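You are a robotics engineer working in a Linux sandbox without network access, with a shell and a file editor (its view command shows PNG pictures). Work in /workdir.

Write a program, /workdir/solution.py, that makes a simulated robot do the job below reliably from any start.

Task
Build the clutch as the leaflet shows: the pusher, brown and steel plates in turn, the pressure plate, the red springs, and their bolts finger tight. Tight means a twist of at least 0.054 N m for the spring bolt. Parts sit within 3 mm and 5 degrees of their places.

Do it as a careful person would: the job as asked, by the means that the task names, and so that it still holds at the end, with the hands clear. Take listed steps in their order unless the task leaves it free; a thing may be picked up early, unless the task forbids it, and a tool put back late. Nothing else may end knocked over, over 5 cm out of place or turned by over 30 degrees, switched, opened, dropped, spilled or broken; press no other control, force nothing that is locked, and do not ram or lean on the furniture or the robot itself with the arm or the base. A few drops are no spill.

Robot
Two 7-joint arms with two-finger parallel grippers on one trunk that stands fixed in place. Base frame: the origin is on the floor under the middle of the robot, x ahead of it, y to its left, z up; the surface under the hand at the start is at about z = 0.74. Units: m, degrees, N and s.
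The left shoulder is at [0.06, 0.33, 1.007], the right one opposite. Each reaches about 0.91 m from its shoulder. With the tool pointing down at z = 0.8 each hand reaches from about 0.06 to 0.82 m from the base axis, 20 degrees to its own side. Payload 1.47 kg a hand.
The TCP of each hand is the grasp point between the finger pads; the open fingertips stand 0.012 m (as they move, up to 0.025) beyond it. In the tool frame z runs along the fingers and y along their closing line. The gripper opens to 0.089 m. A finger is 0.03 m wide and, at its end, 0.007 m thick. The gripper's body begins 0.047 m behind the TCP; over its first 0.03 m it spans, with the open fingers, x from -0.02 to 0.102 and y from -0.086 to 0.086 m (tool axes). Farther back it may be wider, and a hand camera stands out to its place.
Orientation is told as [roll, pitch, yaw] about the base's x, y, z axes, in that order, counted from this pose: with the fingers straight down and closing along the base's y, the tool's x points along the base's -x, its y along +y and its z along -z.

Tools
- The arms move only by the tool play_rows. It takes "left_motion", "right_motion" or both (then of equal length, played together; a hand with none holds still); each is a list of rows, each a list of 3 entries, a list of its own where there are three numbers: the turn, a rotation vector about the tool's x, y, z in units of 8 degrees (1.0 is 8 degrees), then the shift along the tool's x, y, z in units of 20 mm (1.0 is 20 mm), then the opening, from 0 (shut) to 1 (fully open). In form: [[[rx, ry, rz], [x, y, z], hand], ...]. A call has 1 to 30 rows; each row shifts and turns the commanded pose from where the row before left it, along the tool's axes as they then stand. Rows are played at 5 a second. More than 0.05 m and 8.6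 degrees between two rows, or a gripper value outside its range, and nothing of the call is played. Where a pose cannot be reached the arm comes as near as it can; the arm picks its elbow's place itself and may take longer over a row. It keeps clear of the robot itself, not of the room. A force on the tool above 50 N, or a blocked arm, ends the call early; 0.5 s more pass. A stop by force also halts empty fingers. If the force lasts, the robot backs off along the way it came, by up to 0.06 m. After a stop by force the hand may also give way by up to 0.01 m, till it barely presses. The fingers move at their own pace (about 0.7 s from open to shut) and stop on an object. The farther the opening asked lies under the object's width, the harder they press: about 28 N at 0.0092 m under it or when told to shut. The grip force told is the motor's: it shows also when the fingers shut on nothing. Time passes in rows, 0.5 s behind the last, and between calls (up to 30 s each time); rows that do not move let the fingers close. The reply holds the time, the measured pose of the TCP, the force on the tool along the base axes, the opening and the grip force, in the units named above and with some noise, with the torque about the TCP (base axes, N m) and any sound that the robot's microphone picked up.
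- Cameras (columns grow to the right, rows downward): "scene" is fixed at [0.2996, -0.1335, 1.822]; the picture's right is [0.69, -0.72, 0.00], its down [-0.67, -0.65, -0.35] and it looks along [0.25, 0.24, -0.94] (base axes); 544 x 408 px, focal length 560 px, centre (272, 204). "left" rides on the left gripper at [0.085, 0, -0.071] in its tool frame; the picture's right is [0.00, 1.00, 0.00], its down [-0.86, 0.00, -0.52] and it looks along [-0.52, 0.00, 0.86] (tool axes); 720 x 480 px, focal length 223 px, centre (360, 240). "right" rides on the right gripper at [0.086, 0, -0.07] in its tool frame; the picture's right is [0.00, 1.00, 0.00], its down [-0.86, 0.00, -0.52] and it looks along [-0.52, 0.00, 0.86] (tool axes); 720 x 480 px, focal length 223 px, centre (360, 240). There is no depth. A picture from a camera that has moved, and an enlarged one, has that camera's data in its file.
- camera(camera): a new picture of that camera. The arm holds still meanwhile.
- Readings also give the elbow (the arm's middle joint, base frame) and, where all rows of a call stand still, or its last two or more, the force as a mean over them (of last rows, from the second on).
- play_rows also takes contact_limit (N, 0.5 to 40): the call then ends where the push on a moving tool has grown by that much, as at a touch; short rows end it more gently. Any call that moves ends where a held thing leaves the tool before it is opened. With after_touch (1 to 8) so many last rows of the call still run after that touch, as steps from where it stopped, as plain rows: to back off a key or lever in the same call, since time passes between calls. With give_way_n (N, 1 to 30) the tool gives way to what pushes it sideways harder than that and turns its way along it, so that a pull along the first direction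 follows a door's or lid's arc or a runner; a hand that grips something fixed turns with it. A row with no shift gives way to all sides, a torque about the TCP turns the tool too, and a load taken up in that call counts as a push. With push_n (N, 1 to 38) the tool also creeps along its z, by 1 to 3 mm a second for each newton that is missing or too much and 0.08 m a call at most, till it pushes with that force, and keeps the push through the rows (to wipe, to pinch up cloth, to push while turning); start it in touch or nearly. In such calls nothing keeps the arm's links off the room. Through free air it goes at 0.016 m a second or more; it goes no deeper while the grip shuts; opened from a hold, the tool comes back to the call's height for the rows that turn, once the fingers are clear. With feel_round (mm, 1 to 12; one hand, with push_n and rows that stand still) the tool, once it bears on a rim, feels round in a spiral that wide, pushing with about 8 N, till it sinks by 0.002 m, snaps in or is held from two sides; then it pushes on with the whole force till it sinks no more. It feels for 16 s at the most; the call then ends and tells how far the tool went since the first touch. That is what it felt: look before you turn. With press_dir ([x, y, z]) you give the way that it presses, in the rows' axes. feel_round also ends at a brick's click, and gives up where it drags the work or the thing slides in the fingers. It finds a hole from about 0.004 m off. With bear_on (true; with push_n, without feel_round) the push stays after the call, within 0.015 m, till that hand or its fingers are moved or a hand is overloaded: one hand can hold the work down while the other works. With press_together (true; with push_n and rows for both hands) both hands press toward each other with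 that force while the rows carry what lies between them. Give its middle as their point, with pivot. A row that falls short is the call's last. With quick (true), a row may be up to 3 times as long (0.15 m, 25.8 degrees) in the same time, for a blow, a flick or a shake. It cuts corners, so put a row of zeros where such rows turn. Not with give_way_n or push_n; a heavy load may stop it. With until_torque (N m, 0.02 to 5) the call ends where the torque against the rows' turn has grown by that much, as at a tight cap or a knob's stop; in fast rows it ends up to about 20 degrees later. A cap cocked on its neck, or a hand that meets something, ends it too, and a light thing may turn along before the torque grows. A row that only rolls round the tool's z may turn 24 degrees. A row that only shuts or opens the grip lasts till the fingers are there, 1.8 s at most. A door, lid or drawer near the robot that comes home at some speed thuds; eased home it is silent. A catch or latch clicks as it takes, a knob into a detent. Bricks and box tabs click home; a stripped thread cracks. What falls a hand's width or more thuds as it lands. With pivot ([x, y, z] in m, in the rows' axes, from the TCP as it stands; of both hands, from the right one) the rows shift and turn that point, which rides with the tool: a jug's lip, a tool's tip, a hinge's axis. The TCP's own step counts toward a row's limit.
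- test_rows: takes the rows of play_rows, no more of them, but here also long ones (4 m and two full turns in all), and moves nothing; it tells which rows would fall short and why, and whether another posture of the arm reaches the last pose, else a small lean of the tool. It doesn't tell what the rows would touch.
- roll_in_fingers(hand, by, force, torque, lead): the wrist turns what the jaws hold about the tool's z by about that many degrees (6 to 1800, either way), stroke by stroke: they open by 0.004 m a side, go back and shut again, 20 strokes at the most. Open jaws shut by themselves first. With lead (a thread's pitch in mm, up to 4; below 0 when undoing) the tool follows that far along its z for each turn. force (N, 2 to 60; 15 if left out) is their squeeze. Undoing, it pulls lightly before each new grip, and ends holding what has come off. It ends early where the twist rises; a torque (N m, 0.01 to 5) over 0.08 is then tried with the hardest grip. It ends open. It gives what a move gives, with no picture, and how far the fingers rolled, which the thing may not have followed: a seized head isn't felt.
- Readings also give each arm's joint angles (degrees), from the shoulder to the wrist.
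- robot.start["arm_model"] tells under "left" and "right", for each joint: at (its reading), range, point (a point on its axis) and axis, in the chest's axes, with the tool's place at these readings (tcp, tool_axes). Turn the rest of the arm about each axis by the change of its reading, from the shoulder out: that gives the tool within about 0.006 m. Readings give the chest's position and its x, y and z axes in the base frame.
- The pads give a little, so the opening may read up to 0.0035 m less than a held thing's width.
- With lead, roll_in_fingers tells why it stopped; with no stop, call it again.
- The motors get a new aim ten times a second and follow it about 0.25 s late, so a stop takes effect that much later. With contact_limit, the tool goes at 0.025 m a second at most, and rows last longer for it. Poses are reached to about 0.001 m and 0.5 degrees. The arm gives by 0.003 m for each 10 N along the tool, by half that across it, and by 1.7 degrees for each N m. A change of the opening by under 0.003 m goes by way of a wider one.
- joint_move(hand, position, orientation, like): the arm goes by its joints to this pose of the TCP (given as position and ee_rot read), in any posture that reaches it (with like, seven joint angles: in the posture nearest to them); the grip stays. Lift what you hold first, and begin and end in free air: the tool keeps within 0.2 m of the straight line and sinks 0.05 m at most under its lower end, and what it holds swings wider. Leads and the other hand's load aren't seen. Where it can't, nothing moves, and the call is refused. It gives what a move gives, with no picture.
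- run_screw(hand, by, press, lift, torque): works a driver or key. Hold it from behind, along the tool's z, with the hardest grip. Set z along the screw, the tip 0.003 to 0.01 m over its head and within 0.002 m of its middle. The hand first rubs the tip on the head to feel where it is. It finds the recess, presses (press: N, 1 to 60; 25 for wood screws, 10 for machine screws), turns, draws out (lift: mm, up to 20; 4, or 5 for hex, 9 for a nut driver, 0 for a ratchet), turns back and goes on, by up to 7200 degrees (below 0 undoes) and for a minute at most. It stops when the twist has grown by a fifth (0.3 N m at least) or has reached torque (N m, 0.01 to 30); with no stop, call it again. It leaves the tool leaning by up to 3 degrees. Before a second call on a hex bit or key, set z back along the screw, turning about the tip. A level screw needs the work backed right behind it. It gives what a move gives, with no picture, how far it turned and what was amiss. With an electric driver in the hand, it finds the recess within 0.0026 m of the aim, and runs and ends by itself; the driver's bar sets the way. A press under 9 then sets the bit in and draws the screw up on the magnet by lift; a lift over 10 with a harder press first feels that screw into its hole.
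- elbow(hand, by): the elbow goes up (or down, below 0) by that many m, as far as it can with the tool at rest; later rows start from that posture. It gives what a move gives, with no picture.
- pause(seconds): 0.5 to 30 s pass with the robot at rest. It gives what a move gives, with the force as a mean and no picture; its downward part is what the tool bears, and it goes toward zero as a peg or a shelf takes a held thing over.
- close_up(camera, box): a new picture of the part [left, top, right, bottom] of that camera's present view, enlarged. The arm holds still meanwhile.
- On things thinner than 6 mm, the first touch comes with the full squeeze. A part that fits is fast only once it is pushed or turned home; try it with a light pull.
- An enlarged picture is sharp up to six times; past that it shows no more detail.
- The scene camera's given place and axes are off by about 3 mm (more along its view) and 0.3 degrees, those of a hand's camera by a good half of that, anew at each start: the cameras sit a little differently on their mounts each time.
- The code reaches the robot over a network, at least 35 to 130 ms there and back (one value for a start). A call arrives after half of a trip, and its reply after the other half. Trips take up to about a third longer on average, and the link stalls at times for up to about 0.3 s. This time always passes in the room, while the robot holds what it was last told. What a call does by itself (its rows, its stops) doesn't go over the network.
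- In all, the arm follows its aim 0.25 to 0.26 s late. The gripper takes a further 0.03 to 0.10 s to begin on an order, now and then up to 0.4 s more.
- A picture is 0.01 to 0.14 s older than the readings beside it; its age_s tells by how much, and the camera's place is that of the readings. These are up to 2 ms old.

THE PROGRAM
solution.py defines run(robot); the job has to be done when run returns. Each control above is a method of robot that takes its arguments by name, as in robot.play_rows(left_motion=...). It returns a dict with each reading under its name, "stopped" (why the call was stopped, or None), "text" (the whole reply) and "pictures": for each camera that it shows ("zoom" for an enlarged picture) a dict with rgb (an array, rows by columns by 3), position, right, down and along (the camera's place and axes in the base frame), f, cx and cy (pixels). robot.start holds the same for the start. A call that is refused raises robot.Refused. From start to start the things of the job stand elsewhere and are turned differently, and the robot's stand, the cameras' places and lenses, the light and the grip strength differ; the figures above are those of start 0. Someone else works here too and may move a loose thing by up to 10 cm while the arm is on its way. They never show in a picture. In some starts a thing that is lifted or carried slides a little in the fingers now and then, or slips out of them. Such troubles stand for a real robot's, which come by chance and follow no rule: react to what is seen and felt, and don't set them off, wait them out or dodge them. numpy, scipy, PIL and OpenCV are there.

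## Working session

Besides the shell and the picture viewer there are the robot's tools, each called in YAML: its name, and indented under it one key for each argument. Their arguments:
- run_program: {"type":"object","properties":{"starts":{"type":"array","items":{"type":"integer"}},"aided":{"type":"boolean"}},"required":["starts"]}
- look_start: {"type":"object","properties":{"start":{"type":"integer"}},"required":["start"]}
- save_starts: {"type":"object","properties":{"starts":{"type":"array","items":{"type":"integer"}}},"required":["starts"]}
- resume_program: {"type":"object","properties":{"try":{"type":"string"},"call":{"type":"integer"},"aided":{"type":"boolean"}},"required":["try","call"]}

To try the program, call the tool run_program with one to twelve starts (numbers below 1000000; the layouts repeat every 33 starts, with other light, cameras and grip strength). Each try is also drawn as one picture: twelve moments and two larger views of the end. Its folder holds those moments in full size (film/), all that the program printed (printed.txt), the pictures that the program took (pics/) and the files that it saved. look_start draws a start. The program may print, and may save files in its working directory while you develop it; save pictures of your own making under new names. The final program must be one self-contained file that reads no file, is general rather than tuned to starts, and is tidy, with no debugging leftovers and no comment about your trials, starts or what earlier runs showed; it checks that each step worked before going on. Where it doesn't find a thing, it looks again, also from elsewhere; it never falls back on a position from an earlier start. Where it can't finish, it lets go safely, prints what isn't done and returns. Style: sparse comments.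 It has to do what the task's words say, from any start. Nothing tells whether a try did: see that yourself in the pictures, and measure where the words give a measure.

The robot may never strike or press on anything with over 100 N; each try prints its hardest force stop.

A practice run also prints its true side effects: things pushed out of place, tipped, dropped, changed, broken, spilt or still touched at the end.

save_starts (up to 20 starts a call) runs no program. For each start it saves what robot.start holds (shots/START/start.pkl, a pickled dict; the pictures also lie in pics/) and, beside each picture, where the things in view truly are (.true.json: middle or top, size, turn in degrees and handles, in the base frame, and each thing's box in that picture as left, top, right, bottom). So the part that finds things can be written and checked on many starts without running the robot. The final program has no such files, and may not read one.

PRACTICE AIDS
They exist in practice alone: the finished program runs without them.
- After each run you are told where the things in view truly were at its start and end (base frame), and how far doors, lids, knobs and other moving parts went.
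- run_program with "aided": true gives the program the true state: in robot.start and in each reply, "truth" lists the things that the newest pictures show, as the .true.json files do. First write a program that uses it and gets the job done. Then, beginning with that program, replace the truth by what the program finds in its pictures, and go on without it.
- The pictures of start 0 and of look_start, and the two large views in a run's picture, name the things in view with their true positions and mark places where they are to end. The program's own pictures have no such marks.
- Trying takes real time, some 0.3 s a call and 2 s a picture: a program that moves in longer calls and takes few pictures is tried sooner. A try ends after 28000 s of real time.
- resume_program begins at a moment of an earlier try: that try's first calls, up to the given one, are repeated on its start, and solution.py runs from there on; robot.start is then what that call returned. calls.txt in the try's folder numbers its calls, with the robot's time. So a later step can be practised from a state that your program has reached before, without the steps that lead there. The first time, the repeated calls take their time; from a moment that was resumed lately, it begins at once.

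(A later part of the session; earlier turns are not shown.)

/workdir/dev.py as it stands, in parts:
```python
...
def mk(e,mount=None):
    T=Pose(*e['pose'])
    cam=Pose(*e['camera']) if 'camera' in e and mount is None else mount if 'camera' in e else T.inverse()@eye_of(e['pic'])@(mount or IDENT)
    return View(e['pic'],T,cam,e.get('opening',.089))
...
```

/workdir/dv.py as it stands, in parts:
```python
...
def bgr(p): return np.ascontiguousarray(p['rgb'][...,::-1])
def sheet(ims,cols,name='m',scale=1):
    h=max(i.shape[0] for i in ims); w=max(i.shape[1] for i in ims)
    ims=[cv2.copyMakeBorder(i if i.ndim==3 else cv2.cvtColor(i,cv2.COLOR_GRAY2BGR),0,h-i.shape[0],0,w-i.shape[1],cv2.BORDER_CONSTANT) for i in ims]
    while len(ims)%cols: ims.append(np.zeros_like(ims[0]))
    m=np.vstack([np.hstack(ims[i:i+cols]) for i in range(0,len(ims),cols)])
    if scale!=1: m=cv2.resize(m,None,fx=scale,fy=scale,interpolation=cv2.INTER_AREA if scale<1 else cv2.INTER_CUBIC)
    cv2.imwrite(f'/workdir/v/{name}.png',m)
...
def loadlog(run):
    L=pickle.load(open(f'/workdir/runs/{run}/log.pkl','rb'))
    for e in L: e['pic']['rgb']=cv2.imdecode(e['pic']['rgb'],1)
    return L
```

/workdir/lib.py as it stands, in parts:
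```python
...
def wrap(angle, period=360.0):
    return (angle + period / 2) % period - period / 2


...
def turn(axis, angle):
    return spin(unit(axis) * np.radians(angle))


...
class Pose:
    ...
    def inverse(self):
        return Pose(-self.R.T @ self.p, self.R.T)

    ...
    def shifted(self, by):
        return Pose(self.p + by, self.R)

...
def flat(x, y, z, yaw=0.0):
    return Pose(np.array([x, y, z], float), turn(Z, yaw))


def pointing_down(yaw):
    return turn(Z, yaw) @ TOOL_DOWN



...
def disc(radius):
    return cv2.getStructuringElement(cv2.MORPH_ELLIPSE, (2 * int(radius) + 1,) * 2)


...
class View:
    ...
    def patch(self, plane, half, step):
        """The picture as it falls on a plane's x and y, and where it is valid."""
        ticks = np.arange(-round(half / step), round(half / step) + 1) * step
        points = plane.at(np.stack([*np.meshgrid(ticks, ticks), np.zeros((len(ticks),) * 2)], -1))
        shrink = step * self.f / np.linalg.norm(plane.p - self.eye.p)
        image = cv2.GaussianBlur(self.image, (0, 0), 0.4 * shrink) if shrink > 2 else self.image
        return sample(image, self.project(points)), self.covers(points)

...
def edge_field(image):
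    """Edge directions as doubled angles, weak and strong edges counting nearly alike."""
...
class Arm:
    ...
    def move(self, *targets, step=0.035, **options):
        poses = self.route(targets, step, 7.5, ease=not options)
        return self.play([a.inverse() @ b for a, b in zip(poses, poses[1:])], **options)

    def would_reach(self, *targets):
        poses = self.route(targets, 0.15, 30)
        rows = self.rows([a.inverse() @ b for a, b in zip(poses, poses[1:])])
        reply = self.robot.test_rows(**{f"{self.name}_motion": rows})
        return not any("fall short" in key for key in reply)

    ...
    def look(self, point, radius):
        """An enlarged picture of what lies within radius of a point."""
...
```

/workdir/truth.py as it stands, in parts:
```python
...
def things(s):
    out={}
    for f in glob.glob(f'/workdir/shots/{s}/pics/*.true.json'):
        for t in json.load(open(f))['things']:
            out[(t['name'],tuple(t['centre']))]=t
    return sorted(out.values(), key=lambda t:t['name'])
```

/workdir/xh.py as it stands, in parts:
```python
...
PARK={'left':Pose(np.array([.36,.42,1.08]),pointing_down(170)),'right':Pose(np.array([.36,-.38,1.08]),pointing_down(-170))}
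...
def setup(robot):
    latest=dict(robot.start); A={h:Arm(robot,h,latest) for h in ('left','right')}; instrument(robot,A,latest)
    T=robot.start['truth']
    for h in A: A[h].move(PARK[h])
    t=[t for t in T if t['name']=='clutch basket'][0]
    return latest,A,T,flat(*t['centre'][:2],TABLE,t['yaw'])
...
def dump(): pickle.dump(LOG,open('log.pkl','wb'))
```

```bash
cd /workdir && cat src/c_vision.py src/d_arms.py
```

```text
# ---------------------------------------------------------------- pictures

def eye_of(picture):
    u, _, vt = np.linalg.svd(np.stack([picture[k] for k in ("right", "down", "along")], 1))
    return Pose(np.array(picture["position"], float), u @ vt)


def sample(image, pixels, border=cv2.BORDER_REPLICATE):
    return cv2.remap(image, pixels.astype(np.float32), None, cv2.INTER_LINEAR, borderMode=border)


def disc(radius):
    return cv2.getStructuringElement(cv2.MORPH_ELLIPSE, (2 * int(radius) + 1,) * 2)


def redness(image):
    return np.clip((image[..., 0] - image[..., 1]) / (image[..., 0] + image[..., 1] + 20) * 6 - 1.2, 0, 1)


class View:
    """A picture from a hand's camera, with the fingers that may stand in it."""

    def __init__(self, picture, tool, camera, opening):
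        self.image = cv2.GaussianBlur(np.asarray(picture["rgb"], np.float32), (0, 0), 1.0)
        self.f, self.centre = picture["f"], np.array([picture["cx"], picture["cy"]]) - 0.5
        self.tool, self.eye, self.opening = tool, tool @ camera, opening

    def project(self, points):
        q = self.eye.local(points)
        return self.centre + self.f * q[..., :2] / np.maximum(q[..., 2:], 1e-3)

    def covers(self, points, margin=3):
        uv = self.project(points)
        return ((uv > margin) & (uv < np.array(self.image.shape[1::-1]) - margin - 1)).all(-1)

    def outline(self, shape, pose):
        points, tangents = shape.outline(pose.local(self.eye.p))
        points, tangents = pose.at(points), tangents @ pose.R.T
        start = self.tool.local(points)
        way = self.tool.local(self.eye.p) - start + 1e-9
        boxes = finger_boxes(self.opening) + np.array([-1, 1])[:, None] * 0.8 * MM
        t = (boxes[:, :, None] - start) / way
        shown = self.covers(points) & ~(t.min(1).max(-1).clip(0) < t.max(1).min(-1)).any(0)
        return points[shown], tangents[shown]

    def patch(self, plane, half, step):
        """The picture as it falls on a plane's x and y, and where it is valid."""
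        ticks = np.arange(-round(half / step), round(half / step) + 1) * step
        points = plane.at(np.stack([*np.meshgrid(ticks, ticks), np.zeros((len(ticks),) * 2)], -1))
        shrink = step * self.f / np.linalg.norm(plane.p - self.eye.p)
        image = cv2.GaussianBlur(self.image, (0, 0), 0.4 * shrink) if shrink > 2 else self.image
        return sample(image, self.project(points)), self.covers(points)

    def cast(self, points, plane):
        """Where points appear on a plane, in its x and y."""
        eye, q = plane.local(self.eye.p), plane.local(points)
        return (eye + (q - eye) * eye[2] / (eye[2] - q[..., 2:]))[..., :2]

    def find_edges(self, points, tangents, reach):
        """For each point the pixel of the best edge across it, the normal, and its strength from 0 to 1."""
        uv = self.project(points)
        along = unit(self.project(points + 1e-4 * tangents) - uv)
        normal = along[:, ::-1] * [-1, 1]
        reach = max(1.5, reach * self.f / self.eye.local(points.mean(0))[2])
        steps = np.arange(-np.ceil(reach) - 1, np.ceil(reach) + 1.1, 0.5)
        path = uv[:, None] + normal[:, None] * steps[:, None]
        rows = [sample(self.image, path + k * along[:, None]) for k in (-1.5, 0, 1.5)]
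        profile = sum(rows) / 3
        across = np.linalg.norm(profile[:, 2:] - profile[:, :-2], axis=2)
        lengthwise = np.linalg.norm(rows[2] - rows[0], axis=2)[:, 1:-1] / 3
        steps = steps[1:-1]
        peak = np.zeros_like(across, bool)
        peak[:, 1:-1] = (across[:, 1:-1] >= across[:, :-2]) & (across[:, 1:-1] >= across[:, 2:])
        merit = peak * np.sqrt(np.maximum(across - lengthwise, 0))
        best = (merit * np.exp(-0.7 * (steps / reach) ** 2)).argmax(1).clip(1, len(steps) - 2)
        index = np.arange(len(points))
        a, b, c = (across[index, best + k] for k in (-1, 0, 1))
        shift = steps[best] + 0.25 * np.clip((a - c) / (a - 2 * b + c - 1e-9), -1, 1)
        return uv + normal * shift[:, None], normal, np.clip(merit[index, best] ** 2 / 7, 0, 1)


def nudged(pose, step, about):
    R = spin(step[3:])
    return Pose(about + step[:3] + R @ (pose.p - about), R @ pose.R)


def fit(views, shape, pose, reaches=(2, 1, 0.6, 0.4), spread=(5, 5, 5, 20, 20, 20), camera=None):
    """Pulls a shape onto the edges in the views.

    reaches are mm; spread tells how far the pose may be off, in mm and degrees along its own axes.
    Given the camera's seat on the tool, that is fitted too and returned beside the pose.
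    """
    units = np.array([MM] * 3 + [np.radians(1)] * 3)
    frame = np.kron(np.eye(2), pose.R.T) / (np.array(spread) * units)[:, None]
    prior = np.zeros((12, 12))
    prior[:6, :6] = frame.T @ frame
    prior[6:, 6:] = np.diag((np.array([2, 2, 3.5, 0.25, 0.25, 0.25]) * units) ** -2.0)
    size = 6 if camera is None else 12
    moved = np.zeros(12)
    for reach in np.repeat(reaches, 2) * MM:
        about = pose.at(shape.middle)
        rows, misses, weights = [], [], []
        for view in views:
            points, tangents = view.outline(shape, pose)
            if len(points) < 5:
                continue
            found, normal, strength = view.find_edges(points, tangents, reach)
            q = view.eye.local(points)
            depth = q[:, 2:]
            push = np.hstack([normal, -(normal * q[:, :2]).sum(1, keepdims=True) / depth])
            world = push @ view.eye.R.T
            rows.append(np.hstack([world, np.cross(points - about, world), -push, -np.cross(q, push)]))
            misses.append(((found - view.project(points)) * normal).sum(1) * depth[:, 0] / view.f)
            weights.append(strength)
        if not rows:
            break
        rows, misses, weights = np.vstack(rows)[:, :size], np.concatenate(misses), np.concatenate(weights)
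        step = np.zeros(size)
        for scale in np.array([0.7, 0.5, 0.35, 0.35]) * reach:
            w = weights / (1 + ((misses - rows @ step) / scale) ** 2) / (0.5 * MM) ** 2
            step = np.linalg.solve((rows.T * w) @ rows + prior[:size, :size],
                                   rows.T @ (w * misses) - (prior @ moved)[:size])
        moved[:size] += step
        pose = nudged(pose, step[:6], about)
        if camera is not None:
            camera = camera @ Pose(step[6:9], spin(step[9:]))
            for view in views:
                view.eye = view.tool @ camera
    return pose if camera is None else (pose, camera)


def support(views, shape, pose, within=0.35 * MM):
    """The share of a shape's edge points that lie on edges in the views."""
    votes = []
    for view in views:
        points, tangents = view.outline(shape, pose)
        if len(points) >= 5:
            found, _, strength = view.find_edges(points, tangents, within)
            pixels = max(0.8, within * view.f / view.eye.local(pose.p)[2])
            votes.append(strength * np.exp(-(np.linalg.norm(found - view.project(points), axis=1) / pixels) ** 2))
    return float(np.concatenate(votes).mean()) if votes else 0.0


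def best_roll(views, shape, pose, within=0.6 * MM):
    count = int(np.radians(shape.period) * shape.radius / (1.2 * within)) + 1
    poses = [pose.rolled(a) for a in np.linspace(-0.5, 0.5, count, endpoint=False) * shape.period]
    return max(poses, key=lambda p: support(views, shape, p, within))


def edge_field(image):
    """Edge directions as doubled angles, weak and strong edges counting nearly alike."""
    image = np.atleast_3d(image).astype(np.float32)
    gx, gy = (np.atleast_3d(cv2.Sobel(image, cv2.CV_32F, *d)) / 8 for d in ((1, 0), (0, 1)))
    field = np.dstack([(gx * gx - gy * gy).sum(2), 2 * (gx * gy).sum(2)])
    power = np.linalg.norm(field, axis=2, keepdims=True) + 1e-6
    return cv2.GaussianBlur(field / power / (1 + 9 / np.sqrt(power)), (0, 0), 0.8)


def match(field, view, shape, pose, plane, step):
    """How well a shape's outline meets the field for each shift along the plane."""
    points, tangents = shape.outline(pose.local(view.eye.p))
    points = pose.at(points)
    spots = view.cast(points, plane)
    along = unit(view.cast(points + 1e-4 * tangents @ pose.R.T, plane) - spots)
    cells = np.round(spots / step).astype(int)
    half = np.abs(cells).max()
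    kernel = np.zeros((2 * half + 1, 2 * half + 1, 2), np.float32)
    np.add.at(kernel, (cells[:, 1] + half, cells[:, 0] + half),
              np.stack([along[:, 1] ** 2 - along[:, 0] ** 2, -2 * along[:, 0] * along[:, 1]], 1))
    field = cv2.copyMakeBorder(field, *[half] * 4, cv2.BORDER_CONSTANT)
    return cv2.matchTemplate(field, kernel, cv2.TM_CCORR) / len(points)


def directions(count):
    k = np.arange(count) + 0.5
    z = 1 - 2 * k / count
    return heading(k * 137.508) * np.sqrt(1 - z * z)[:, None] + z[:, None] * Z


def search(views, shape, axes, centre, span, keep=4, step=0.7 * MM):
    """Rough poses of a small round part whose middle is within span of centre, best first."""
    ticks = [np.arange(-s, s + 1e-9, 1.1 * MM) for s in span]
    places = centre + np.stack(np.meshgrid(*ticks), -1).reshape(-1, 3)
    poses = [Pose(centre - R @ shape.middle, R) for R in (swing(Z, a) for a in axes)]
    looks = []
    for view in views:
        plane = Pose(centre, swing(Z, unit(view.eye.p - centre)))
        spots = view.cast(places, plane)
        half = np.abs(spots).max() + shape.radius + 2 * step
        image, valid = view.patch(plane, half, step)
        if shape is SPRING:
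            image = 150 * cv2.morphologyEx(redness(image), cv2.MORPH_CLOSE, disc(3))
        cells = np.round(spots / step).astype(int) + len(image) // 2
        looks.append((view, plane, edge_field(image) * valid[..., None], cells[:, 1] * len(image) + cells[:, 0]))
    found = []
    for pose in poses:
        scores = sum(match(field, view, shape, pose, plane, step).ravel()[cells] for view, plane, field, cells in looks)
        found.append((scores.max(), pose.shifted(places[scores.argmax()] - centre)))
    best = []
    for _, pose in sorted(found, key=lambda f: -f[0]):
        if len(best) < keep and all(between(pose.axis, other.axis) > 22 for other in best):
            best.append(pose)
    return best

# ---------------------------------------------------------------- arms

FULLY_OPEN = 0.089
TRAVEL_HEIGHT = TABLE + 0.17


class Arm:
    """One arm with its gripper and camera; `latest` holds the readings that both arms share."""

    def __init__(self, robot, name, latest):
        self.robot, self.name, self.latest = robot, name, latest
        self.side = 1 if name == "left" else -1
        self.shoulder = np.array(latest["chest position"]) + [0.06, 0.33 * self.side, 0]
        self.opening = FULLY_OPEN
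        self.lens = robot.start["pictures"][name]
        self.camera = self.pose.inverse() @ eye_of(self.lens)

    @property
    def pose(self):
        R = Rotation.from_euler("xyz", self.latest[f"{self.name}_ee_rot"], degrees=True).as_matrix()
        return Pose(np.array(self.latest[f"{self.name}_position"]), R @ TOOL_DOWN)

    @property
    def width(self):
        return self.latest[f"{self.name}_grip_width"]

    @property
    def force(self):
        return np.array(self.latest[f"{self.name}_wrist_force"])

    def call(self, tool, **arguments):
        reply = getattr(self.robot, tool)(**arguments)
        self.latest.update(reply)
        return reply

    def outward(self, point):
        return bearing(point - self.shoulder)

    def stretch(self, pose):
        """The distance from shoulder to wrist that a pose asks for."""
        d = pose.local(self.shoulder) + 0.247 * Z
        return np.hypot(np.hypot(d[0], d[1]) - 0.076, d[2])

    def posture(self, pose):
        """The tool's swing out of the vertical, and its yaw counted from the camera facing outward."""
        S = swing(-Z, pose.axis)
        yaw = bearing((S.T @ pose.R @ TOOL_DOWN)[:, 0]) - self.outward(pose.p) - 180
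        return rotvec_of(S), wrap(yaw + 20 * self.side) - 20 * self.side

    def can_reach(self, pose):
        return 0.24 < self.stretch(pose) < 0.63 and -150 < self.posture(pose)[1] * self.side < 115

    def route(self, targets, step, turn_step, ease=False):
        """Poses from here through the targets, never rolling the wrist through its stop."""
        poses = [self.pose]
        for end in targets:
            start = poses[-1]
            (s0, y0), (s1, y1) = self.posture(start), self.posture(end)
            y0, y1 = y0 + self.outward(start.p) + 180, y1 + self.outward(end.p) + 180
            turned = np.hypot(np.degrees(np.linalg.norm(s1 - s0)), y1 - y0)
            count = int(max(np.linalg.norm(end.p - start.p) / step, turned / turn_step)) + 1
            shares = np.arange(1, count + 1) / count
            if ease and end is targets[-1]:
                shares = np.r_[shares[:-1], 1 - np.array([0.4, 0.1, 0, 0]) / count]
            poses += [Pose(start.p + (end.p - start.p) * t, spin(s0 + (s1 - s0) * t) @ pointing_down(y0 + (y1 - y0) * t))
                      for t in shares]
        return poses

    def rows(self, steps):
        return [[(np.degrees(rotvec_of(s.R)) / 8).tolist(), (s.p / 0.02).tolist(), float(self.opening / FULLY_OPEN)]
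                for s in steps]

    def play(self, steps, **options):
        """Plays steps in the tool's frame and tells why they were cut short, if they were."""
        rows = self.rows(steps)
        for first in range(0, len(rows), 30):
            reply = self.call("play_rows", **{f"{self.name}_motion": rows[first:first + 30]}, **options)
            if reply["stopped"]:
                return reply["stopped"]
        return None

    def move(self, *targets, step=0.035, **options):
        poses = self.route(targets, step, 7.5, ease=not options)
        return self.play([a.inverse() @ b for a, b in zip(poses, poses[1:])], **options)

    def would_reach(self, *targets):
        poses = self.route(targets, 0.15, 30)
        rows = self.rows([a.inverse() @ b for a, b in zip(poses, poses[1:])])
        reply = self.robot.test_rows(**{f"{self.name}_motion": rows})
        return not any("fall short" in key for key in reply)

    def settle(self, target, within=0.4 * MM, tries=8):
        """Creeps up on a pose against the joints' friction."""
        for attempt in range(tries):
            error = self.pose.inverse() @ target
            twist = rotvec_of(error.R)
            twisted = np.degrees(np.linalg.norm(twist)) > 0.6
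            if np.linalg.norm(error.p * [1, 1, 0.6]) < within * (1 + attempt / tries) and not twisted:
                return
            gain = 0.45 if np.linalg.norm(error.p) < 1.5 * MM else 0.85
            self.play([Pose(gain * error.p, spin(0.7 * twist * twisted))])

    def slide(self, start, end, stride=5 * MM, limit=6):
        """Goes along a line in short strokes, steering back onto it after each; False if it met something."""
        way, length = unit(end.p - start.p), np.linalg.norm(end.p - start.p)
        for _ in range(int(length / stride) + 4):
            here = self.pose
            left = (end.p - here.p) @ way
            if left < 0.6 * MM:
                break
            step = way * min(left, stride) + 0.6 * (end.p - here.p - left * way)
            if self.play([Pose(here.R.T @ step, np.eye(3))], contact_limit=limit):
                return False
        return True

    def grip(self, opening):
        self.opening = opening
        self.play([flat(0, 0, 0)] * 2)

    def look(self, point, radius):
        """An enlarged picture of what lies within radius of a point."""
        q = (self.pose @ self.camera).local(point)
        size = np.array(self.lens["rgb"].shape[1::-1])
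        middle = self.lens["f"] * q[:2] / q[2] + [self.lens["cx"], self.lens["cy"]]
        half = np.clip(self.lens["f"] * radius * (q @ q) / q[2] ** 3, size[1] / 12, size[1] / 2) * size / size[1]
        middle = np.clip(middle, half, size - half)
        reply = self.robot.close_up(camera=self.name, box=np.r_[middle - half, middle + half].tolist())
        return View(reply["pictures"]["zoom"], self.pose, self.camera, self.width)
```

```bash
cd /workdir && cat xh.py exp5.py dev.py dv.py t6.py truth.py build.sh; cat runs/016_start0/printed.txt
```

```text
import pickle,time,os
LOG=[]
def instrument(robot,A,latest):
    class R:
        def __getattr__(s,n):
            if n!='close_up': return getattr(robot,n)
            def cu(**k):
                r=robot.close_up(**k); p=dict(r['pictures']['zoom']); p['rgb']=cv2.imencode('.png',p['rgb'])[1]; a=A[k['camera']]
                T=a.pose; latest['truth']=r.get('truth')
                LOG.append(dict(tag=latest.get('tag'),hand=a.name,pic=p,pose=(T.p,T.R),opening=a.width,camera=(a.camera.p,a.camera.R),truth=r.get('truth'))); return r
            return cu
    for a in A.values(): a.robot=R()
def ps(P): return f"{(P.p*1e3).round(1)} yaw {P.yaw:.1f} tilt {P.tilt:.1f}"
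PARK={'left':Pose(np.array([.36,.42,1.08]),pointing_down(170)),'right':Pose(np.array([.36,-.38,1.08]),pointing_down(-170))}
def calib(a,B):
    c=B.at([0,0,.073]); out=a.outward(c); V=[]
    for dy,pt,lean in ((160,(.086,0,.20),0),(160,(.05,.06,.11),0),(160,(.05,-.06,.11),0),(160,(0,0,.11),30),(250,(.04,0,.11),0),(70,(.04,0,.11),0),(70,(.11,0,.12),0)):
        R=pointing_down(out+a.side*dy)@turn(Y,lean); a.move(Pose(c-R@pt,R)); V.append(a.look(c,.05))
    B,a.camera=fit(V,BASKET,B,(4,3,2,1.2,.7,.5),(5,5,.1,.01,.01,5),a.camera)
    print(a.name,ps(B),(a.camera.p*1e3).round(1),round(support(V,BASKET,B),2)); return B
def up(a,z=TRAVEL_HEIGHT):
    P=a.pose
    if P.p[2]<z: a.move(P.shifted(Z*(z-P.p[2])))
def goto(a,T,z=TRAVEL_HEIGHT):
    P=a.pose; a.move(P.shifted(Z*max(0,z-P.p[2])),T.shifted(Z*max(0,z-T.p[2])),T)
def small(a,c,shape):
    out=a.outward(c); V=[]
    for lean in (0,10,20,30):
        R=pointing_down(out+180)@turn(Y,lean); P=[Pose(c-R@s,R) for s in ((.055,.08,.14),(.12,0,.14),(.055,-.08,.14))]
        if all(a.can_reach(q) for q in P): break
    for q in P: goto(a,q.shifted(Z*max(0,.885-q.p[2])),.885); V.append(a.look(c,.025))
    res=[fit(V,shape,P,(1.2,.8,.5,.3)) for P in search(V,shape,directions(200),c,np.array([.006]*3))]
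    P=max(res,key=lambda P:support(V,shape,P)); print('part',ps(P),round(support(V,shape,P),2)); return P
def setup(robot):
    latest=dict(robot.start); A={h:Arm(robot,h,latest) for h in ('left','right')}; instrument(robot,A,latest)
    T=robot.start['truth']
    for h in A: A[h].move(PARK[h])
    t=[t for t in T if t['name']=='clutch basket'][0]
    return latest,A,T,flat(*t['centre'][:2],TABLE,t['yaw'])
def near_yaw(a,p,yaw,period):
    nat=a.outward(p)+180-a.side*20; return nat+wrap(yaw-nat,period)
def st(a,s=''): print('  ',s,'tcp',(a.pose.p*1e3).round(1),'tip',round((a.pose.p[2]-fingertip(a.width))*1e3,1),'w',round(a.width*1e3,1),'F',a.force)
def dump(): pickle.dump(LOG,open('log.pkl','wb'))
def run(robot):
    try: go(robot)
    finally: dump()
def basket(a,B):
    v=a.look(B.at([0,0,.073]),.062); B=fit([v],BASKET,B,(2,1.5,1,.5),(3,3,.05,.01,.01,3)); print('   basket',ps(B),round(support([v],BASKET,B),2)); return B,v
def go(robot):
    latest,A,T,B=setup(robot)
    for h in A: B=calib(A[h],B); A[h].move(PARK[h])
    pickle.dump(({h:(a.camera.p,a.camera.R) for h,a in A.items()},B.p,B.R,robot.start),open('/workdir/state5_%d.pkl'%round(B.p[0]*1e3,-1),'wb'))
    br=[t for t in T if t['name']=='friction plate']; se=[t for t in T if t['name']=='steel plate']; pp=[t for t in T if t['name']=='pressure plate']
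    z=.042
    for i in range(8):
        sh,t,a=(COVER,pp[0],A['right']) if i==7 else (BROWN,br.pop(),A['left']) if i%2==0 else (STEEL,se.pop(),A['right'])
        c=np.array(t['centre']); R=pointing_down(a.outward(c)+180-a.side*20); V=[]; latest['tag']='tray%d'%i
        for pt in ((.086,0,.13),(.0,0,.12)): goto(a,Pose(c-R@pt,R)); V.append(a.look(c,.066))
        P=flat(c[0],c[1],.76,t['yaw']); P=fit(V,sh,P,(2,1.5,1,.5),(3,3,1,.5,.5,3)); print(i,t['name'],ps(P),t['yaw'],round(support(V,sh,P),2))
        if sh is COVER:
            yaw=near_yaw(a,P.p,P.yaw+45,90); G=Pose(P.at([0,0,.016+.0253]),pointing_down(yaw)); w=.022
        else:
            rail=bearing(np.array(br0[2]['centre'] if 0 else [1,0,0])) if 0 else (21 if sh is BROWN and B.p[0]<.47 else 2)
            ang=rail+wrap(P.yaw-rail,sh.period); r,w=(.05105,.0183) if sh is BROWN else (.0483,.0124)
            G=Pose(P.p+heading(ang+180)*r+Z*(.0253-.0025),pointing_down(near_yaw(a,P.p,ang+90,180)))
        a.opening=w+.009; goto(a,G.shifted(Z*.02),.88); ok=a.slide(G.shifted(Z*.02),G,7*MM,4); st(a,f'at grasp {ok}'); a.grip(0); st(a,'gripped')
        g=a.pose.inverse()@P; up(a,.89)
        yaw=near_yaw(a,B.p,B.yaw+(45 if sh is COVER else 0),90); R=pointing_down(yaw)
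        def target(B,g,z):
            Q=Pose(B.p,R)@g; return flat(B.p[0],B.p[1],z,B.yaw+wrap(Q.yaw-B.yaw,sh.period))@g.inverse()
        H=target(B,g,.852); goto(a,H,.89); latest['tag']='hover%d'%i; B,v=basket(a,B); v=a.look((a.pose@g).p,.066)
        Q=fit([v],sh,a.pose@g,(2,1.5,1,.5),(3,3,3,3,3,3)); g2=a.pose.inverse()@Q; print('   in hand',ps(g.inverse()@g2),round(support([v],sh,Q),2))
        H=target(B,g2,.852); E=target(B,g2,.8135 if sh is COVER else .8095 if sh is BROWN else .8135); a.settle(H,.0008)
        ok=a.slide(H,E,6*MM,4); a.settle(E,.0004,4); st(a,f'down {ok} {((a.pose.p-E.p)*1e3).round(1)}'); latest['tag']='down%d'%i; a.look(B.at([0,0,.073]),.066)
        a.grip(w+(.004 if sh is COVER else .007)); st(a,str(latest['text'][-60:]) if 'thud' in latest['text'] else ''); a.slide(E,H,15*MM,10)
        R=a.pose.R; c=B.at([0,0,.05]); latest['tag']='check%d'%i
        goto(a,Pose(c-R@[.086,0,.12],R),.88); V=[a.look(c,.066)]
        Q=flat(B.p[0],B.p[1],TABLE+z,(E@g2).yaw); Q=fit(V,sh,Q,(1.5,1,.5),(1,1,3,1,1,2)); print('   seat',ps(Q),round(support(V,sh,Q),2),'expected',z); z+=.003 if sh is BROWN else .002
        print('   truth',[(t['name'][:5],t['centre'],t['tilt']) for t in latest['truth'] if 'plate' in t['name'] and np.hypot(*(t['centre']-B.p)[:2])<.05][-8:])
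        a.move(PARK[a.name])
from lib import *
from dv import loadlog, sheet
import time
IDENT=Pose(np.zeros(3),np.eye(3))
def mk(e,mount=None):
    T=Pose(*e['pose'])
    cam=Pose(*e['camera']) if 'camera' in e and mount is None else mount if 'camera' in e else T.inverse()@eye_of(e['pic'])@(mount or IDENT)
    return View(e['pic'],T,cam,e.get('opening',.089))
def draw(v,items,crop=None,scale=1):
    im=np.ascontiguousarray(v.image[...,::-1].astype(np.uint8))
    if scale!=1: im=cv2.resize(im,None,fx=scale,fy=scale,interpolation=cv2.INTER_CUBIC)
    for sh,P in items:
        for u in (v.project(v.outline(sh,P)[0])+.5)*scale-.5: cv2.circle(im,(int(u[0]*16),int(u[1]*16)),18,(0,255,0),-1,cv2.LINE_AA,4)
    if crop:
        u=(v.project(items[0][1].at(items[0][0].middle))*scale).astype(int).clip(0,np.array(im.shape[1::-1])); im=cv2.copyMakeBorder(im,*[crop]*4,cv2.BORDER_CONSTANT)[u[1]:u[1]+2*crop,u[0]:u[0]+2*crop]
    return im
def ps(P): return f"{(P.p*1e3).round(1)} yaw {P.yaw:.1f} tilt {P.tilt:.1f}"
import pickle, numpy as np, cv2
def load(run): return {e['tag']:e for e in pickle.load(open(f'/workdir/runs/{run}/log.pkl','rb'))}
def bgr(p): return np.ascontiguousarray(p['rgb'][...,::-1])
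def sheet(ims,cols,name='m',scale=1):
    h=max(i.shape[0] for i in ims); w=max(i.shape[1] for i in ims)
    ims=[cv2.copyMakeBorder(i if i.ndim==3 else cv2.cvtColor(i,cv2.COLOR_GRAY2BGR),0,h-i.shape[0],0,w-i.shape[1],cv2.BORDER_CONSTANT) for i in ims]
    while len(ims)%cols: ims.append(np.zeros_like(ims[0]))
    m=np.vstack([np.hstack(ims[i:i+cols]) for i in range(0,len(ims),cols)])
    if scale!=1: m=cv2.resize(m,None,fx=scale,fy=scale,interpolation=cv2.INTER_AREA if scale<1 else cv2.INTER_CUBIC)
    cv2.imwrite(f'/workdir/v/{name}.png',m)
def proj(p,X):
    d=np.asarray(X,float)-p['position']; z=d@p['along']
    return np.stack([p['cx']+p['f']*(d@p['right'])/z,p['cy']+p['f']*(d@p['down'])/z],-1)
def ortho(p,c,half,res):
    g=np.arange(-half,half,res)+res/2
    X=np.stack([c[0]-g[:,None]+0*g[None],c[1]-g[None]+0*g[:,None],np.full((len(g),len(g)),c[2])],-1)
    uv=(proj(p,X)-0.5).astype(np.float32)
    return cv2.remap(bgr(p),uv[...,0],uv[...,1],cv2.INTER_CUBIC)
def loadlog(run):
    L=pickle.load(open(f'/workdir/runs/{run}/log.pkl','rb'))
    for e in L: e['pic']['rgb']=cv2.imdecode(e['pic']['rgb'],1)
    return L
from dev import *
import sys
from dv import bgr
L=loadlog(sys.argv[1]); idx=[int(i) for i in sys.argv[2].split(',')] if ',' in sys.argv[2] else range(-int(sys.argv[2]),0)
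sheet([bgr(L[i]['pic']) for i in idx],int(sys.argv[3]) if len(sys.argv)>3 else 2,'b',float(sys.argv[4]) if len(sys.argv)>4 else 1)
import json,glob
def things(s):
    out={}
    for f in glob.glob(f'/workdir/shots/{s}/pics/*.true.json'):
        for t in json.load(open(f))['things']:
            out[(t['name'],tuple(t['centre']))]=t
    return sorted(out.values(), key=lambda t:t['name'])
#!/bin/bash
# usage: build.sh [extra]  -> solution.py ; lib.py is the same without the extra
cd /workdir; cat src/*.py > lib.py; cat lib.py "$@" > solution.py; python3 -m py_compile solution.py
left [465.2 118.8 740.1] yaw 180.0 tilt 0.0 [ 87.4   1.1 -73.3] 0.78
right [465.2 118.9 740.1] yaw 180.0 tilt 0.0 [ 82.1   0.6 -69.7] 0.78
0 friction plate [603.1 374.3 760. ] yaw -63.7 tilt 0.1 -64.0 0.57
   at grasp True tcp [558.  351.7 782.8] tip 757.7 w 27.7 F [-1.2  0.1 -1.2]
   gripped tcp [558.  351.5 782.6] tip 757.3 w 17.4 F [0.2 0.1 0.2]
   basket [465.1 118.5 740.1] yaw 180.0 tilt 0.0 0.64
   in hand [0.9 1.  0.6] yaw -0.4 tilt 0.5 0.58
   down False [ 0.   0.7 -0.3] tcp [465.9 170.6 831.5] tip 806.2 w 17.4 F [1.2 2.2 0.5]
    tcp [465.7 169.2 831.6] tip 806.4 w 25.2 F [1.  0.1 0.6]
   seat [465.2 119.1 783.6] yaw 179.4 tilt 0.3 0.61 expected 0.042
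   truth [('frict', [0.465, 0.119, 0.785], 0)]
1 steel plate [644.2 -79.8 759.7] yaw -75.6 tilt 0.3 -76.0 0.91
   at grasp False tcp [597.8 -92.3 784.9] tip 759.6 w 21.5 F [-0.2 -0.4  0.3]
   gripped tcp [596.6 -91.2 785.9] tip 761.3 w 0.0 F [0.1 0.1 1.3]
   basket [465.4 118.9 740.1] yaw 179.8 tilt 0.0 0.71
   in hand [ 0.1 -0.2 -0.2] yaw -2.0 tilt 3.4 0.09
   down True [-0.1 -0.   0.3] tcp [464.6 168.2 839.1] tip 814.5 w 0.0 F [0.1 0.3 0.2]
    tcp [464.6 168.2 839.1] tip 813.8 w 18.7 F [ 0.7 -0.2  0.3]
   seat [465.3 119.5 786. ] yaw 176.5 tilt 0.2 0.37 expected 0.045000000000000005
   truth [('frict', [0.465, 0.119, 0.785], 0)]
2 friction plate [551.9 504.9 760.6] yaw -82.7 tilt 0.2 -83.0 0.7
   at grasp False tcp [501.5 498.3 784.9] tip 759.8 w 27.1 F [-0.7 -0.3  1.4]
   gripped tcp [501.5 498.4 785.3] tip 760.0 w 17.0 F [0.  0.3 0.8]
   basket [465.1 118.5 740.1] yaw 179.9 tilt 0.0 0.65
   in hand [ 1.2  0.4 -0. ] yaw -0.0 tilt 0.4 0.6
   down True [ 0.6 -0.1 -0.3] tcp [467.1 169.6 834. ] tip 808.7 w 17.0 F [-0.8 -0.1 -0.1]
    tcp [466.9 169.6 835. ] tip 809.8 w 25.2 F [0.4 0.1 0. ]
   seat [465.  119.  788.1] yaw 179.3 tilt 0.3 0.59 expected 0.04700000000000001
   truth [('frict', [0.465, 0.119, 0.788], 0), ('frict', [0.465, 0.119, 0.785], 0)]
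3 steel plate [ 510.2 -225.6  759.8] yaw -91.5 tilt 0.2 -92.0 0.83
   at grasp True tcp [ 462.5 -224.5  782.3] tip 757.0 w 20.6 F [ 0.5 -0.6  0.7]
   gripped tcp [ 462.5 -224.4  782.4] tip 757.2 w 12.2 F [-0.5 -0.2  0.6]
   basket [465.3 118.7 740.1] yaw 179.8 tilt 0.0 0.55
   in hand [-0.   0.7 -0.4] yaw 0.1 tilt 0.2 0.86
   down True [-0.2 -0.5  0.2] tcp [465.  166.7 836.4] tip 811.2 w 12.2 F [0.3 0.2 0. ]
    tcp [465.1 167.1 837. ] tip 811.7 w 19.0 F [ 0.6 -0.1 -0.1]
   seat [464.9 119.7 790.2] yaw -179.6 tilt 0.3 0.45 expected 0.05000000000000001
   truth [('frict', [0.465, 0.119, 0.788], 0), ('frict', [0.465, 0.119, 0.785], 0), ('steel', [0.465, 0.119, 0.791], 0)]
4 friction plate [472.7 323.5 760.2] yaw -59.7 tilt 0.2 -60.0 0.56
   at grasp True tcp [428.3 297.2 782.6] tip 757.5 w 27.7 F [ 0.   0.9 -0.5]
   gripped tcp [428.3 297.2 782.5] tip 757.2 w 17.3 F [ 1.   0.  -0.5]
   basket [465.1 118.8 740.1] yaw 179.9 tilt 0.0 0.64
   in hand [ 1.1 -0.1  0.4] yaw -0.1 tilt 0.4 0.63
   down True [-0.1  0.3  1.3] tcp [466.1 170.5 832.9] tip 807.6 w 17.3 F [0.6 1.9 1. ]
    tcp [466.1 169.2 831.8] tip 806.6 w 25.0 F [-0.1  0.   0. ]
   seat [465.1 119.6 792.7] yaw 179.7 tilt 0.3 0.66 expected 0.05200000000000001
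   truth [('frict', [0.465, 0.119, 0.793], 0), ('frict', [0.465, 0.119, 0.788], 0), ('frict', [0.465, 0.119, 0.785], 0), ('steel', [0.465, 0.119, 0.791], 0)]
5 steel plate [504.2 -85.8 759.8] yaw -80.6 tilt 0.2 -81.0 0.91
   at grasp True tcp [456.4 -93.1 783.1] tip 757.8 w 21.2 F [ 0.2  0.2 -0.3]
   gripped tcp [456.  -93.6 783.2] tip 758.0 w 11.8 F [0.2 0.1 0.2]
   basket [465.5 118.8 740.1] yaw -179.8 tilt 0.0 0.55
   in hand [-0.2 -0.4 -0.1] yaw 0.1 tilt 0.1 0.88
Traceback (most recent call last):
  File "solution.py", line 595, in run
    try: go(robot)
         ~~^^^^^^^
  File "solution.py", line 623, in go
    H=target(B,g2,.852); E=target(B,g2,.8135 if sh is COVER else .8095 if sh is BROWN else .8135); a.settle(H,.0008)
                                                                                                   ~~~~~~~~^^^^^^^^^
  File "solution.py", line 522, in settle
    self.play([Pose(gain * error.p, spin(0.7 * twist * twisted))])
    ~~~~~~~~~^^^^^^^^^^^^^^^^^^^^^^^^^^^^^^^^^^^^^^^^^^^^^^^^^^^^^
  File "solution.py", line 498, in play
    reply = self.call("play_rows", **{f"{self.name}_motion": rows[first:first + 30]}, **options)
  File "solution.py", line 453, in call
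    reply = getattr(self.robot, tool)(**arguments)
Refused: row 1 steps farther than a row can; nothing moved
```

```bash
cd /workdir && python3 - <<'E'
from dev import *
from dv import bgr
L=loadlog('016_start0')
for i,e in enumerate(L): print(i,e['tag'],e['hand'],end=' | ')
ix=[i for i,e in enumerate(L) if e['tag'] in('tray0','tray1')]+[i for i,e in enumerate(L) if e['tag'] in('hover3','check4')][1:]
sheet([bgr(L[i]['pic']) for i in ix],2,'b',.9)
E
```

```text
0 None left | 1 None left | 2 None left | 3 None left | 4 None left | 5 None left | 6 None left | 7 None right | 8 None right | 9 None right | 10 None right | 11 None right | 12 None right | 13 None right | 14 tray0 left | 15 tray0 left | 16 hover0 left | 17 hover0 left | 18 down0 left | 19 check0 left | 20 tray1 right | 21 tray1 right | 22 hover1 right | 23 hover1 right | 24 down1 right | 25 check1 right | 26 tray2 left | 27 tray2 left | 28 hover2 left | 29 hover2 left | 30 down2 left | 31 check2 left | 32 tray3 right | 33 tray3 right | 34 hover3 right | 35 hover3 right | 36 down3 right | 37 check3 right | 38 tray4 left | 39 tray4 left | 40 hover4 left | 41 hover4 left | 42 down4 left | 43 check4 left | 44 tray5 right | 45 tray5 right | 46 hover5 right | 47 hover5 right | 
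```

View /workdir/v/b.png

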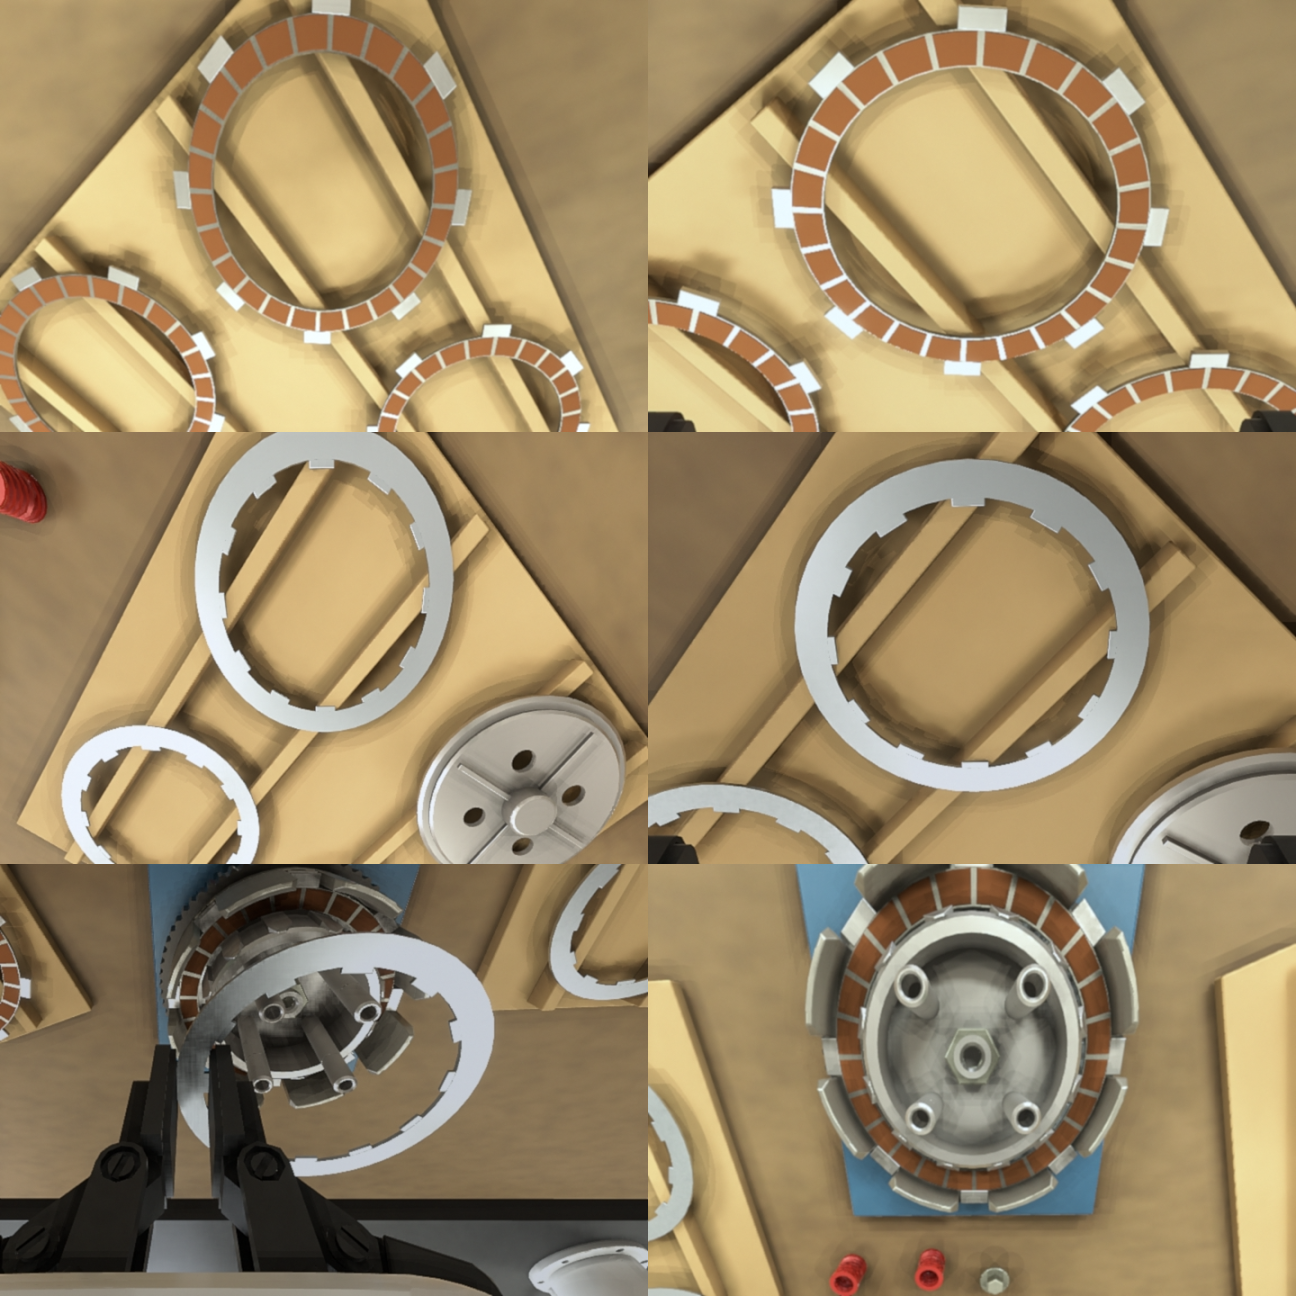

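View /workdir/start0/pics/000_scene.png

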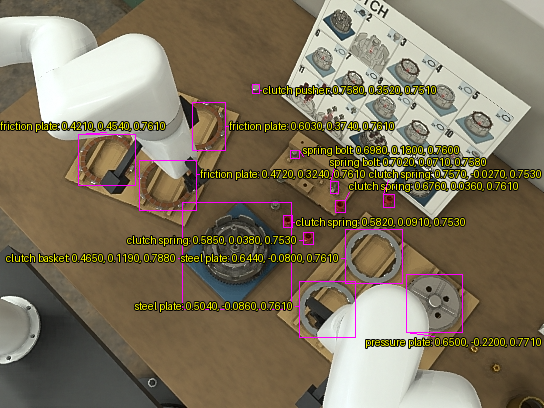

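```bash
cd /workdir && ls state5_* && tail -45 runs/016_start0/calls.txt | cut -c1-110 | head -30; python3 - <<'E'
from truth import things
for t in things(0):
    if 'plate' not in t['name']: print(t['name'],t['centre'],t.get('tilt'),t.get('yaw'))
from dev import *
L=loadlog('016_start0')
def rail(view,p):
    image,valid=view.patch(flat(*p),.038,.0007)
    c,s=(edge_field(image)*(valid*disc(len(image)//2))[...,None]).sum((0,1))
    return wrap(np.degrees(np.arctan2(s,c))/2+90,180), np.hypot(c,s)/valid.size
for i,p in ((14,(.6031,.3743,.76)),(20,(.6442,-.0798,.76)),(26,(.5519,.5049,.76)),(32,(.5102,-.2256,.76)),(38,(.4727,.3235,.76)),(44,(.5042,-.0858,.76))):
    print(rail(mk(L[i]),p),rail(mk(L[i+1]),p))
E
```

```text
state5_470.pkl
172 238.4 s close_up
173 241.7 s play_rows
174 242.5 s play_rows
175 243.3 s play_rows
176 244.1 s play_rows
177 244.9 s play_rows
178 246.1 s play_rows
179 248.0 s play_rows
180 253.0 s play_rows
181 253.0 s close_up
182 253.2 s close_up
183 254.0 s play_rows
184 254.8 s play_rows
185 255.6 s play_rows
186 256.3 s play_rows
187 257.1 s play_rows
188 257.9 s play_rows
189 258.7 s play_rows
190 259.5 s play_rows
191 260.3 s play_rows
192 261.1 s play_rows
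193 261.8 s play_rows
194 262.6 s play_rows
195 263.3 s play_rows
196 263.4 s close_up
197 264.6 s play_rows
198 265.7 s play_rows
199 266.9 s play_rows
200 267.9 s play_rows
201 270.1 s play_rows
clutch basket [0.465, 0.119, 0.788] 0 180.0
clutch pusher [0.758, 0.352, 0.751] 0 -86.0
clutch spring [0.582, 0.091, 0.753] 0 64.0
clutch spring [0.676, 0.036, 0.761] 0 126.0
clutch spring [0.757, -0.027, 0.753] 0 117.0
clutch spring [0.585, 0.038, 0.753] 0 5.0
spring bolt [0.702, 0.071, 0.758] 119 -115.0
spring bolt [0.698, 0.18, 0.76] 0 -160.0
(np.float32(23.387383), np.float32(0.15524168)) (np.float32(22.664536), np.float32(0.1518168))
(np.float32(3.441208), np.float32(0.14710289)) (np.float32(3.6045303), np.float32(0.11781081))
(np.float32(21.01831), np.float32(0.16895953)) (np.float32(22.428116), np.float32(0.15973067))
(np.float32(2.3134384), np.float32(0.15439467)) (np.float32(2.405136), np.float32(0.1357949))
(np.float32(20.020828), np.float32(0.16583778)) (np.float32(22.194328), np.float32(0.15393299))
(np.float32(2.8912888), np.float32(0.13351372)) (np.float32(4.0317154), np.float32(0.13387893))
```

```bash
cd /workdir && cat > exp7.py <<'E'
def go(robot):
    latest,A,T,B=setup(robot); L,Rr=A['left'],A['right']
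    print({h:[j['range'] for j in robot.start['arm_model'][h]['joints']] if 'joints' in robot.start['arm_model'][h] else robot.start['arm_model'][h] for h in ['left']})
    L.opening=.006; Rr.opening=.020
    c=np.array([.45,0,1.0])
    for tl,tr in ((90,90),(60,60),(45,90)):
        RL=pointing_down(90)@turn(Y,tl); RR=pointing_down(-90)@turn(Y,tr)
        print('cfg',tl,tr,RL[:,2].round(2),RL[:,0].round(2))
        PL=Pose(c-RL[:,2]*.0253-RL[:,0]*0,RL).shifted(Y*(.015*np.cos(np.radians(tl))))
        print(L.would_reach(PL),L.move(PL),(PL.inverse()@L.pose).p.round(4),latest['left_joint angles'],latest['left_elbow'])
        for gap in (.08,.04,.02,.01,.004):
            PR=Pose(c-RR[:,2]*.0253,RR).shifted(-Y*(gap+.015*np.cos(np.radians(tr))))
            ok=Rr.would_reach(PR); s=Rr.move(PR); print(gap,ok,s,(PR.inverse()@Rr.pose).p.round(4),(PL.inverse()@L.pose).p.round(4),Rr.force,latest['right_joint angles'])
            if not ok: print(latest['text'][:600])
        Rr.look(c,.05); L.look(c,.05); robot.camera(camera='scene')
        Rr.move(PR.shifted(-Y*.08))
    for h in A: A[h].move(PARK[h])
E
./build.sh xh.py exp7.py
```

```text
(no output)
```

run_program:
  starts: [0]
  aided: true

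```text
start 0: the program crashed; ended at 0 s after 0 calls; force stops 0; side effects: none; picture: runs/017_start0/film.png
truly, at the start (base frame, m): clutch basket middle [0.465, 0.119, 0.788], turned 180.0 degrees; friction plate middle [0.421, 0.454, 0.761], turned -69.0 degrees; friction plate middle [0.472, 0.324, 0.761], turned -60.0 degrees; friction plate middle [0.552, 0.505, 0.761], turned -83.0 degrees; friction plate middle [0.603, 0.374, 0.761], turned -64.0 degrees; steel plate middle [0.504, -0.086, 0.761], turned -81.0 degrees; steel plate middle [0.51, -0.226, 0.761], turned -92.0 degrees; steel plate middle [0.644, -0.08, 0.761], turned -76.0 degrees; pressure plate middle [0.65, -0.22, 0.771], turned -78.0 degrees; clutch pusher middle [0.758, 0.352, 0.751], turned -86.0 degrees; clutch spring middle [0.582, 0.091, 0.753], turned 64.0 degrees; clutch spring middle [0.676, 0.036, 0.761], turned 126.0 degrees; clutch spring middle [0.757, -0.027, 0.753], turned 117.0 degrees; clutch spring middle [0.585, 0.038, 0.753], turned 5.0 degrees; spring bolt middle [0.702, 0.071, 0.758], turned -115.0 degrees; spring bolt middle [0.698, 0.18, 0.76], turned -160.0 degrees
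truly, at the end (base frame, m): clutch basket middle [0.465, 0.119, 0.788], turned 180.0 degrees; friction plate middle [0.421, 0.454, 0.761], turned -69.0 degrees; friction plate middle [0.472, 0.324, 0.761], turned -60.0 degrees; friction plate middle [0.552, 0.505, 0.761], turned -83.0 degrees; friction plate middle [0.603, 0.374, 0.761], turned -64.0 degrees; steel plate middle [0.504, -0.086, 0.761], turned -81.0 degrees; steel plate middle [0.51, -0.226, 0.761], turned -92.0 degrees; steel plate middle [0.644, -0.08, 0.761], turned -76.0 degrees; pressure plate middle [0.65, -0.22, 0.771], turned -78.0 degrees; clutch pusher middle [0.758, 0.352, 0.751], turned -86.0 degrees; clutch spring middle [0.582, 0.091, 0.753], turned 64.0 degrees; clutch spring middle [0.676, 0.036, 0.761], turned 126.0 degrees; clutch spring middle [0.757, -0.027, 0.753], turned 117.0 degrees; clutch spring middle [0.585, 0.038, 0.753], turned 5.0 degrees; spring bolt middle [0.702, 0.071, 0.758], turned -115.0 degrees; spring bolt middle [0.698, 0.18, 0.76], turned -160.0 degrees
Traceback (most recent call last):
KeyError: 'run'
```

```bash
cd /workdir && cat >> xh.py <<'E'
def run(robot):
    try: go(robot)
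    finally: dump()
E
./build.sh xh.py exp7.py
```

```text
(no output)
```

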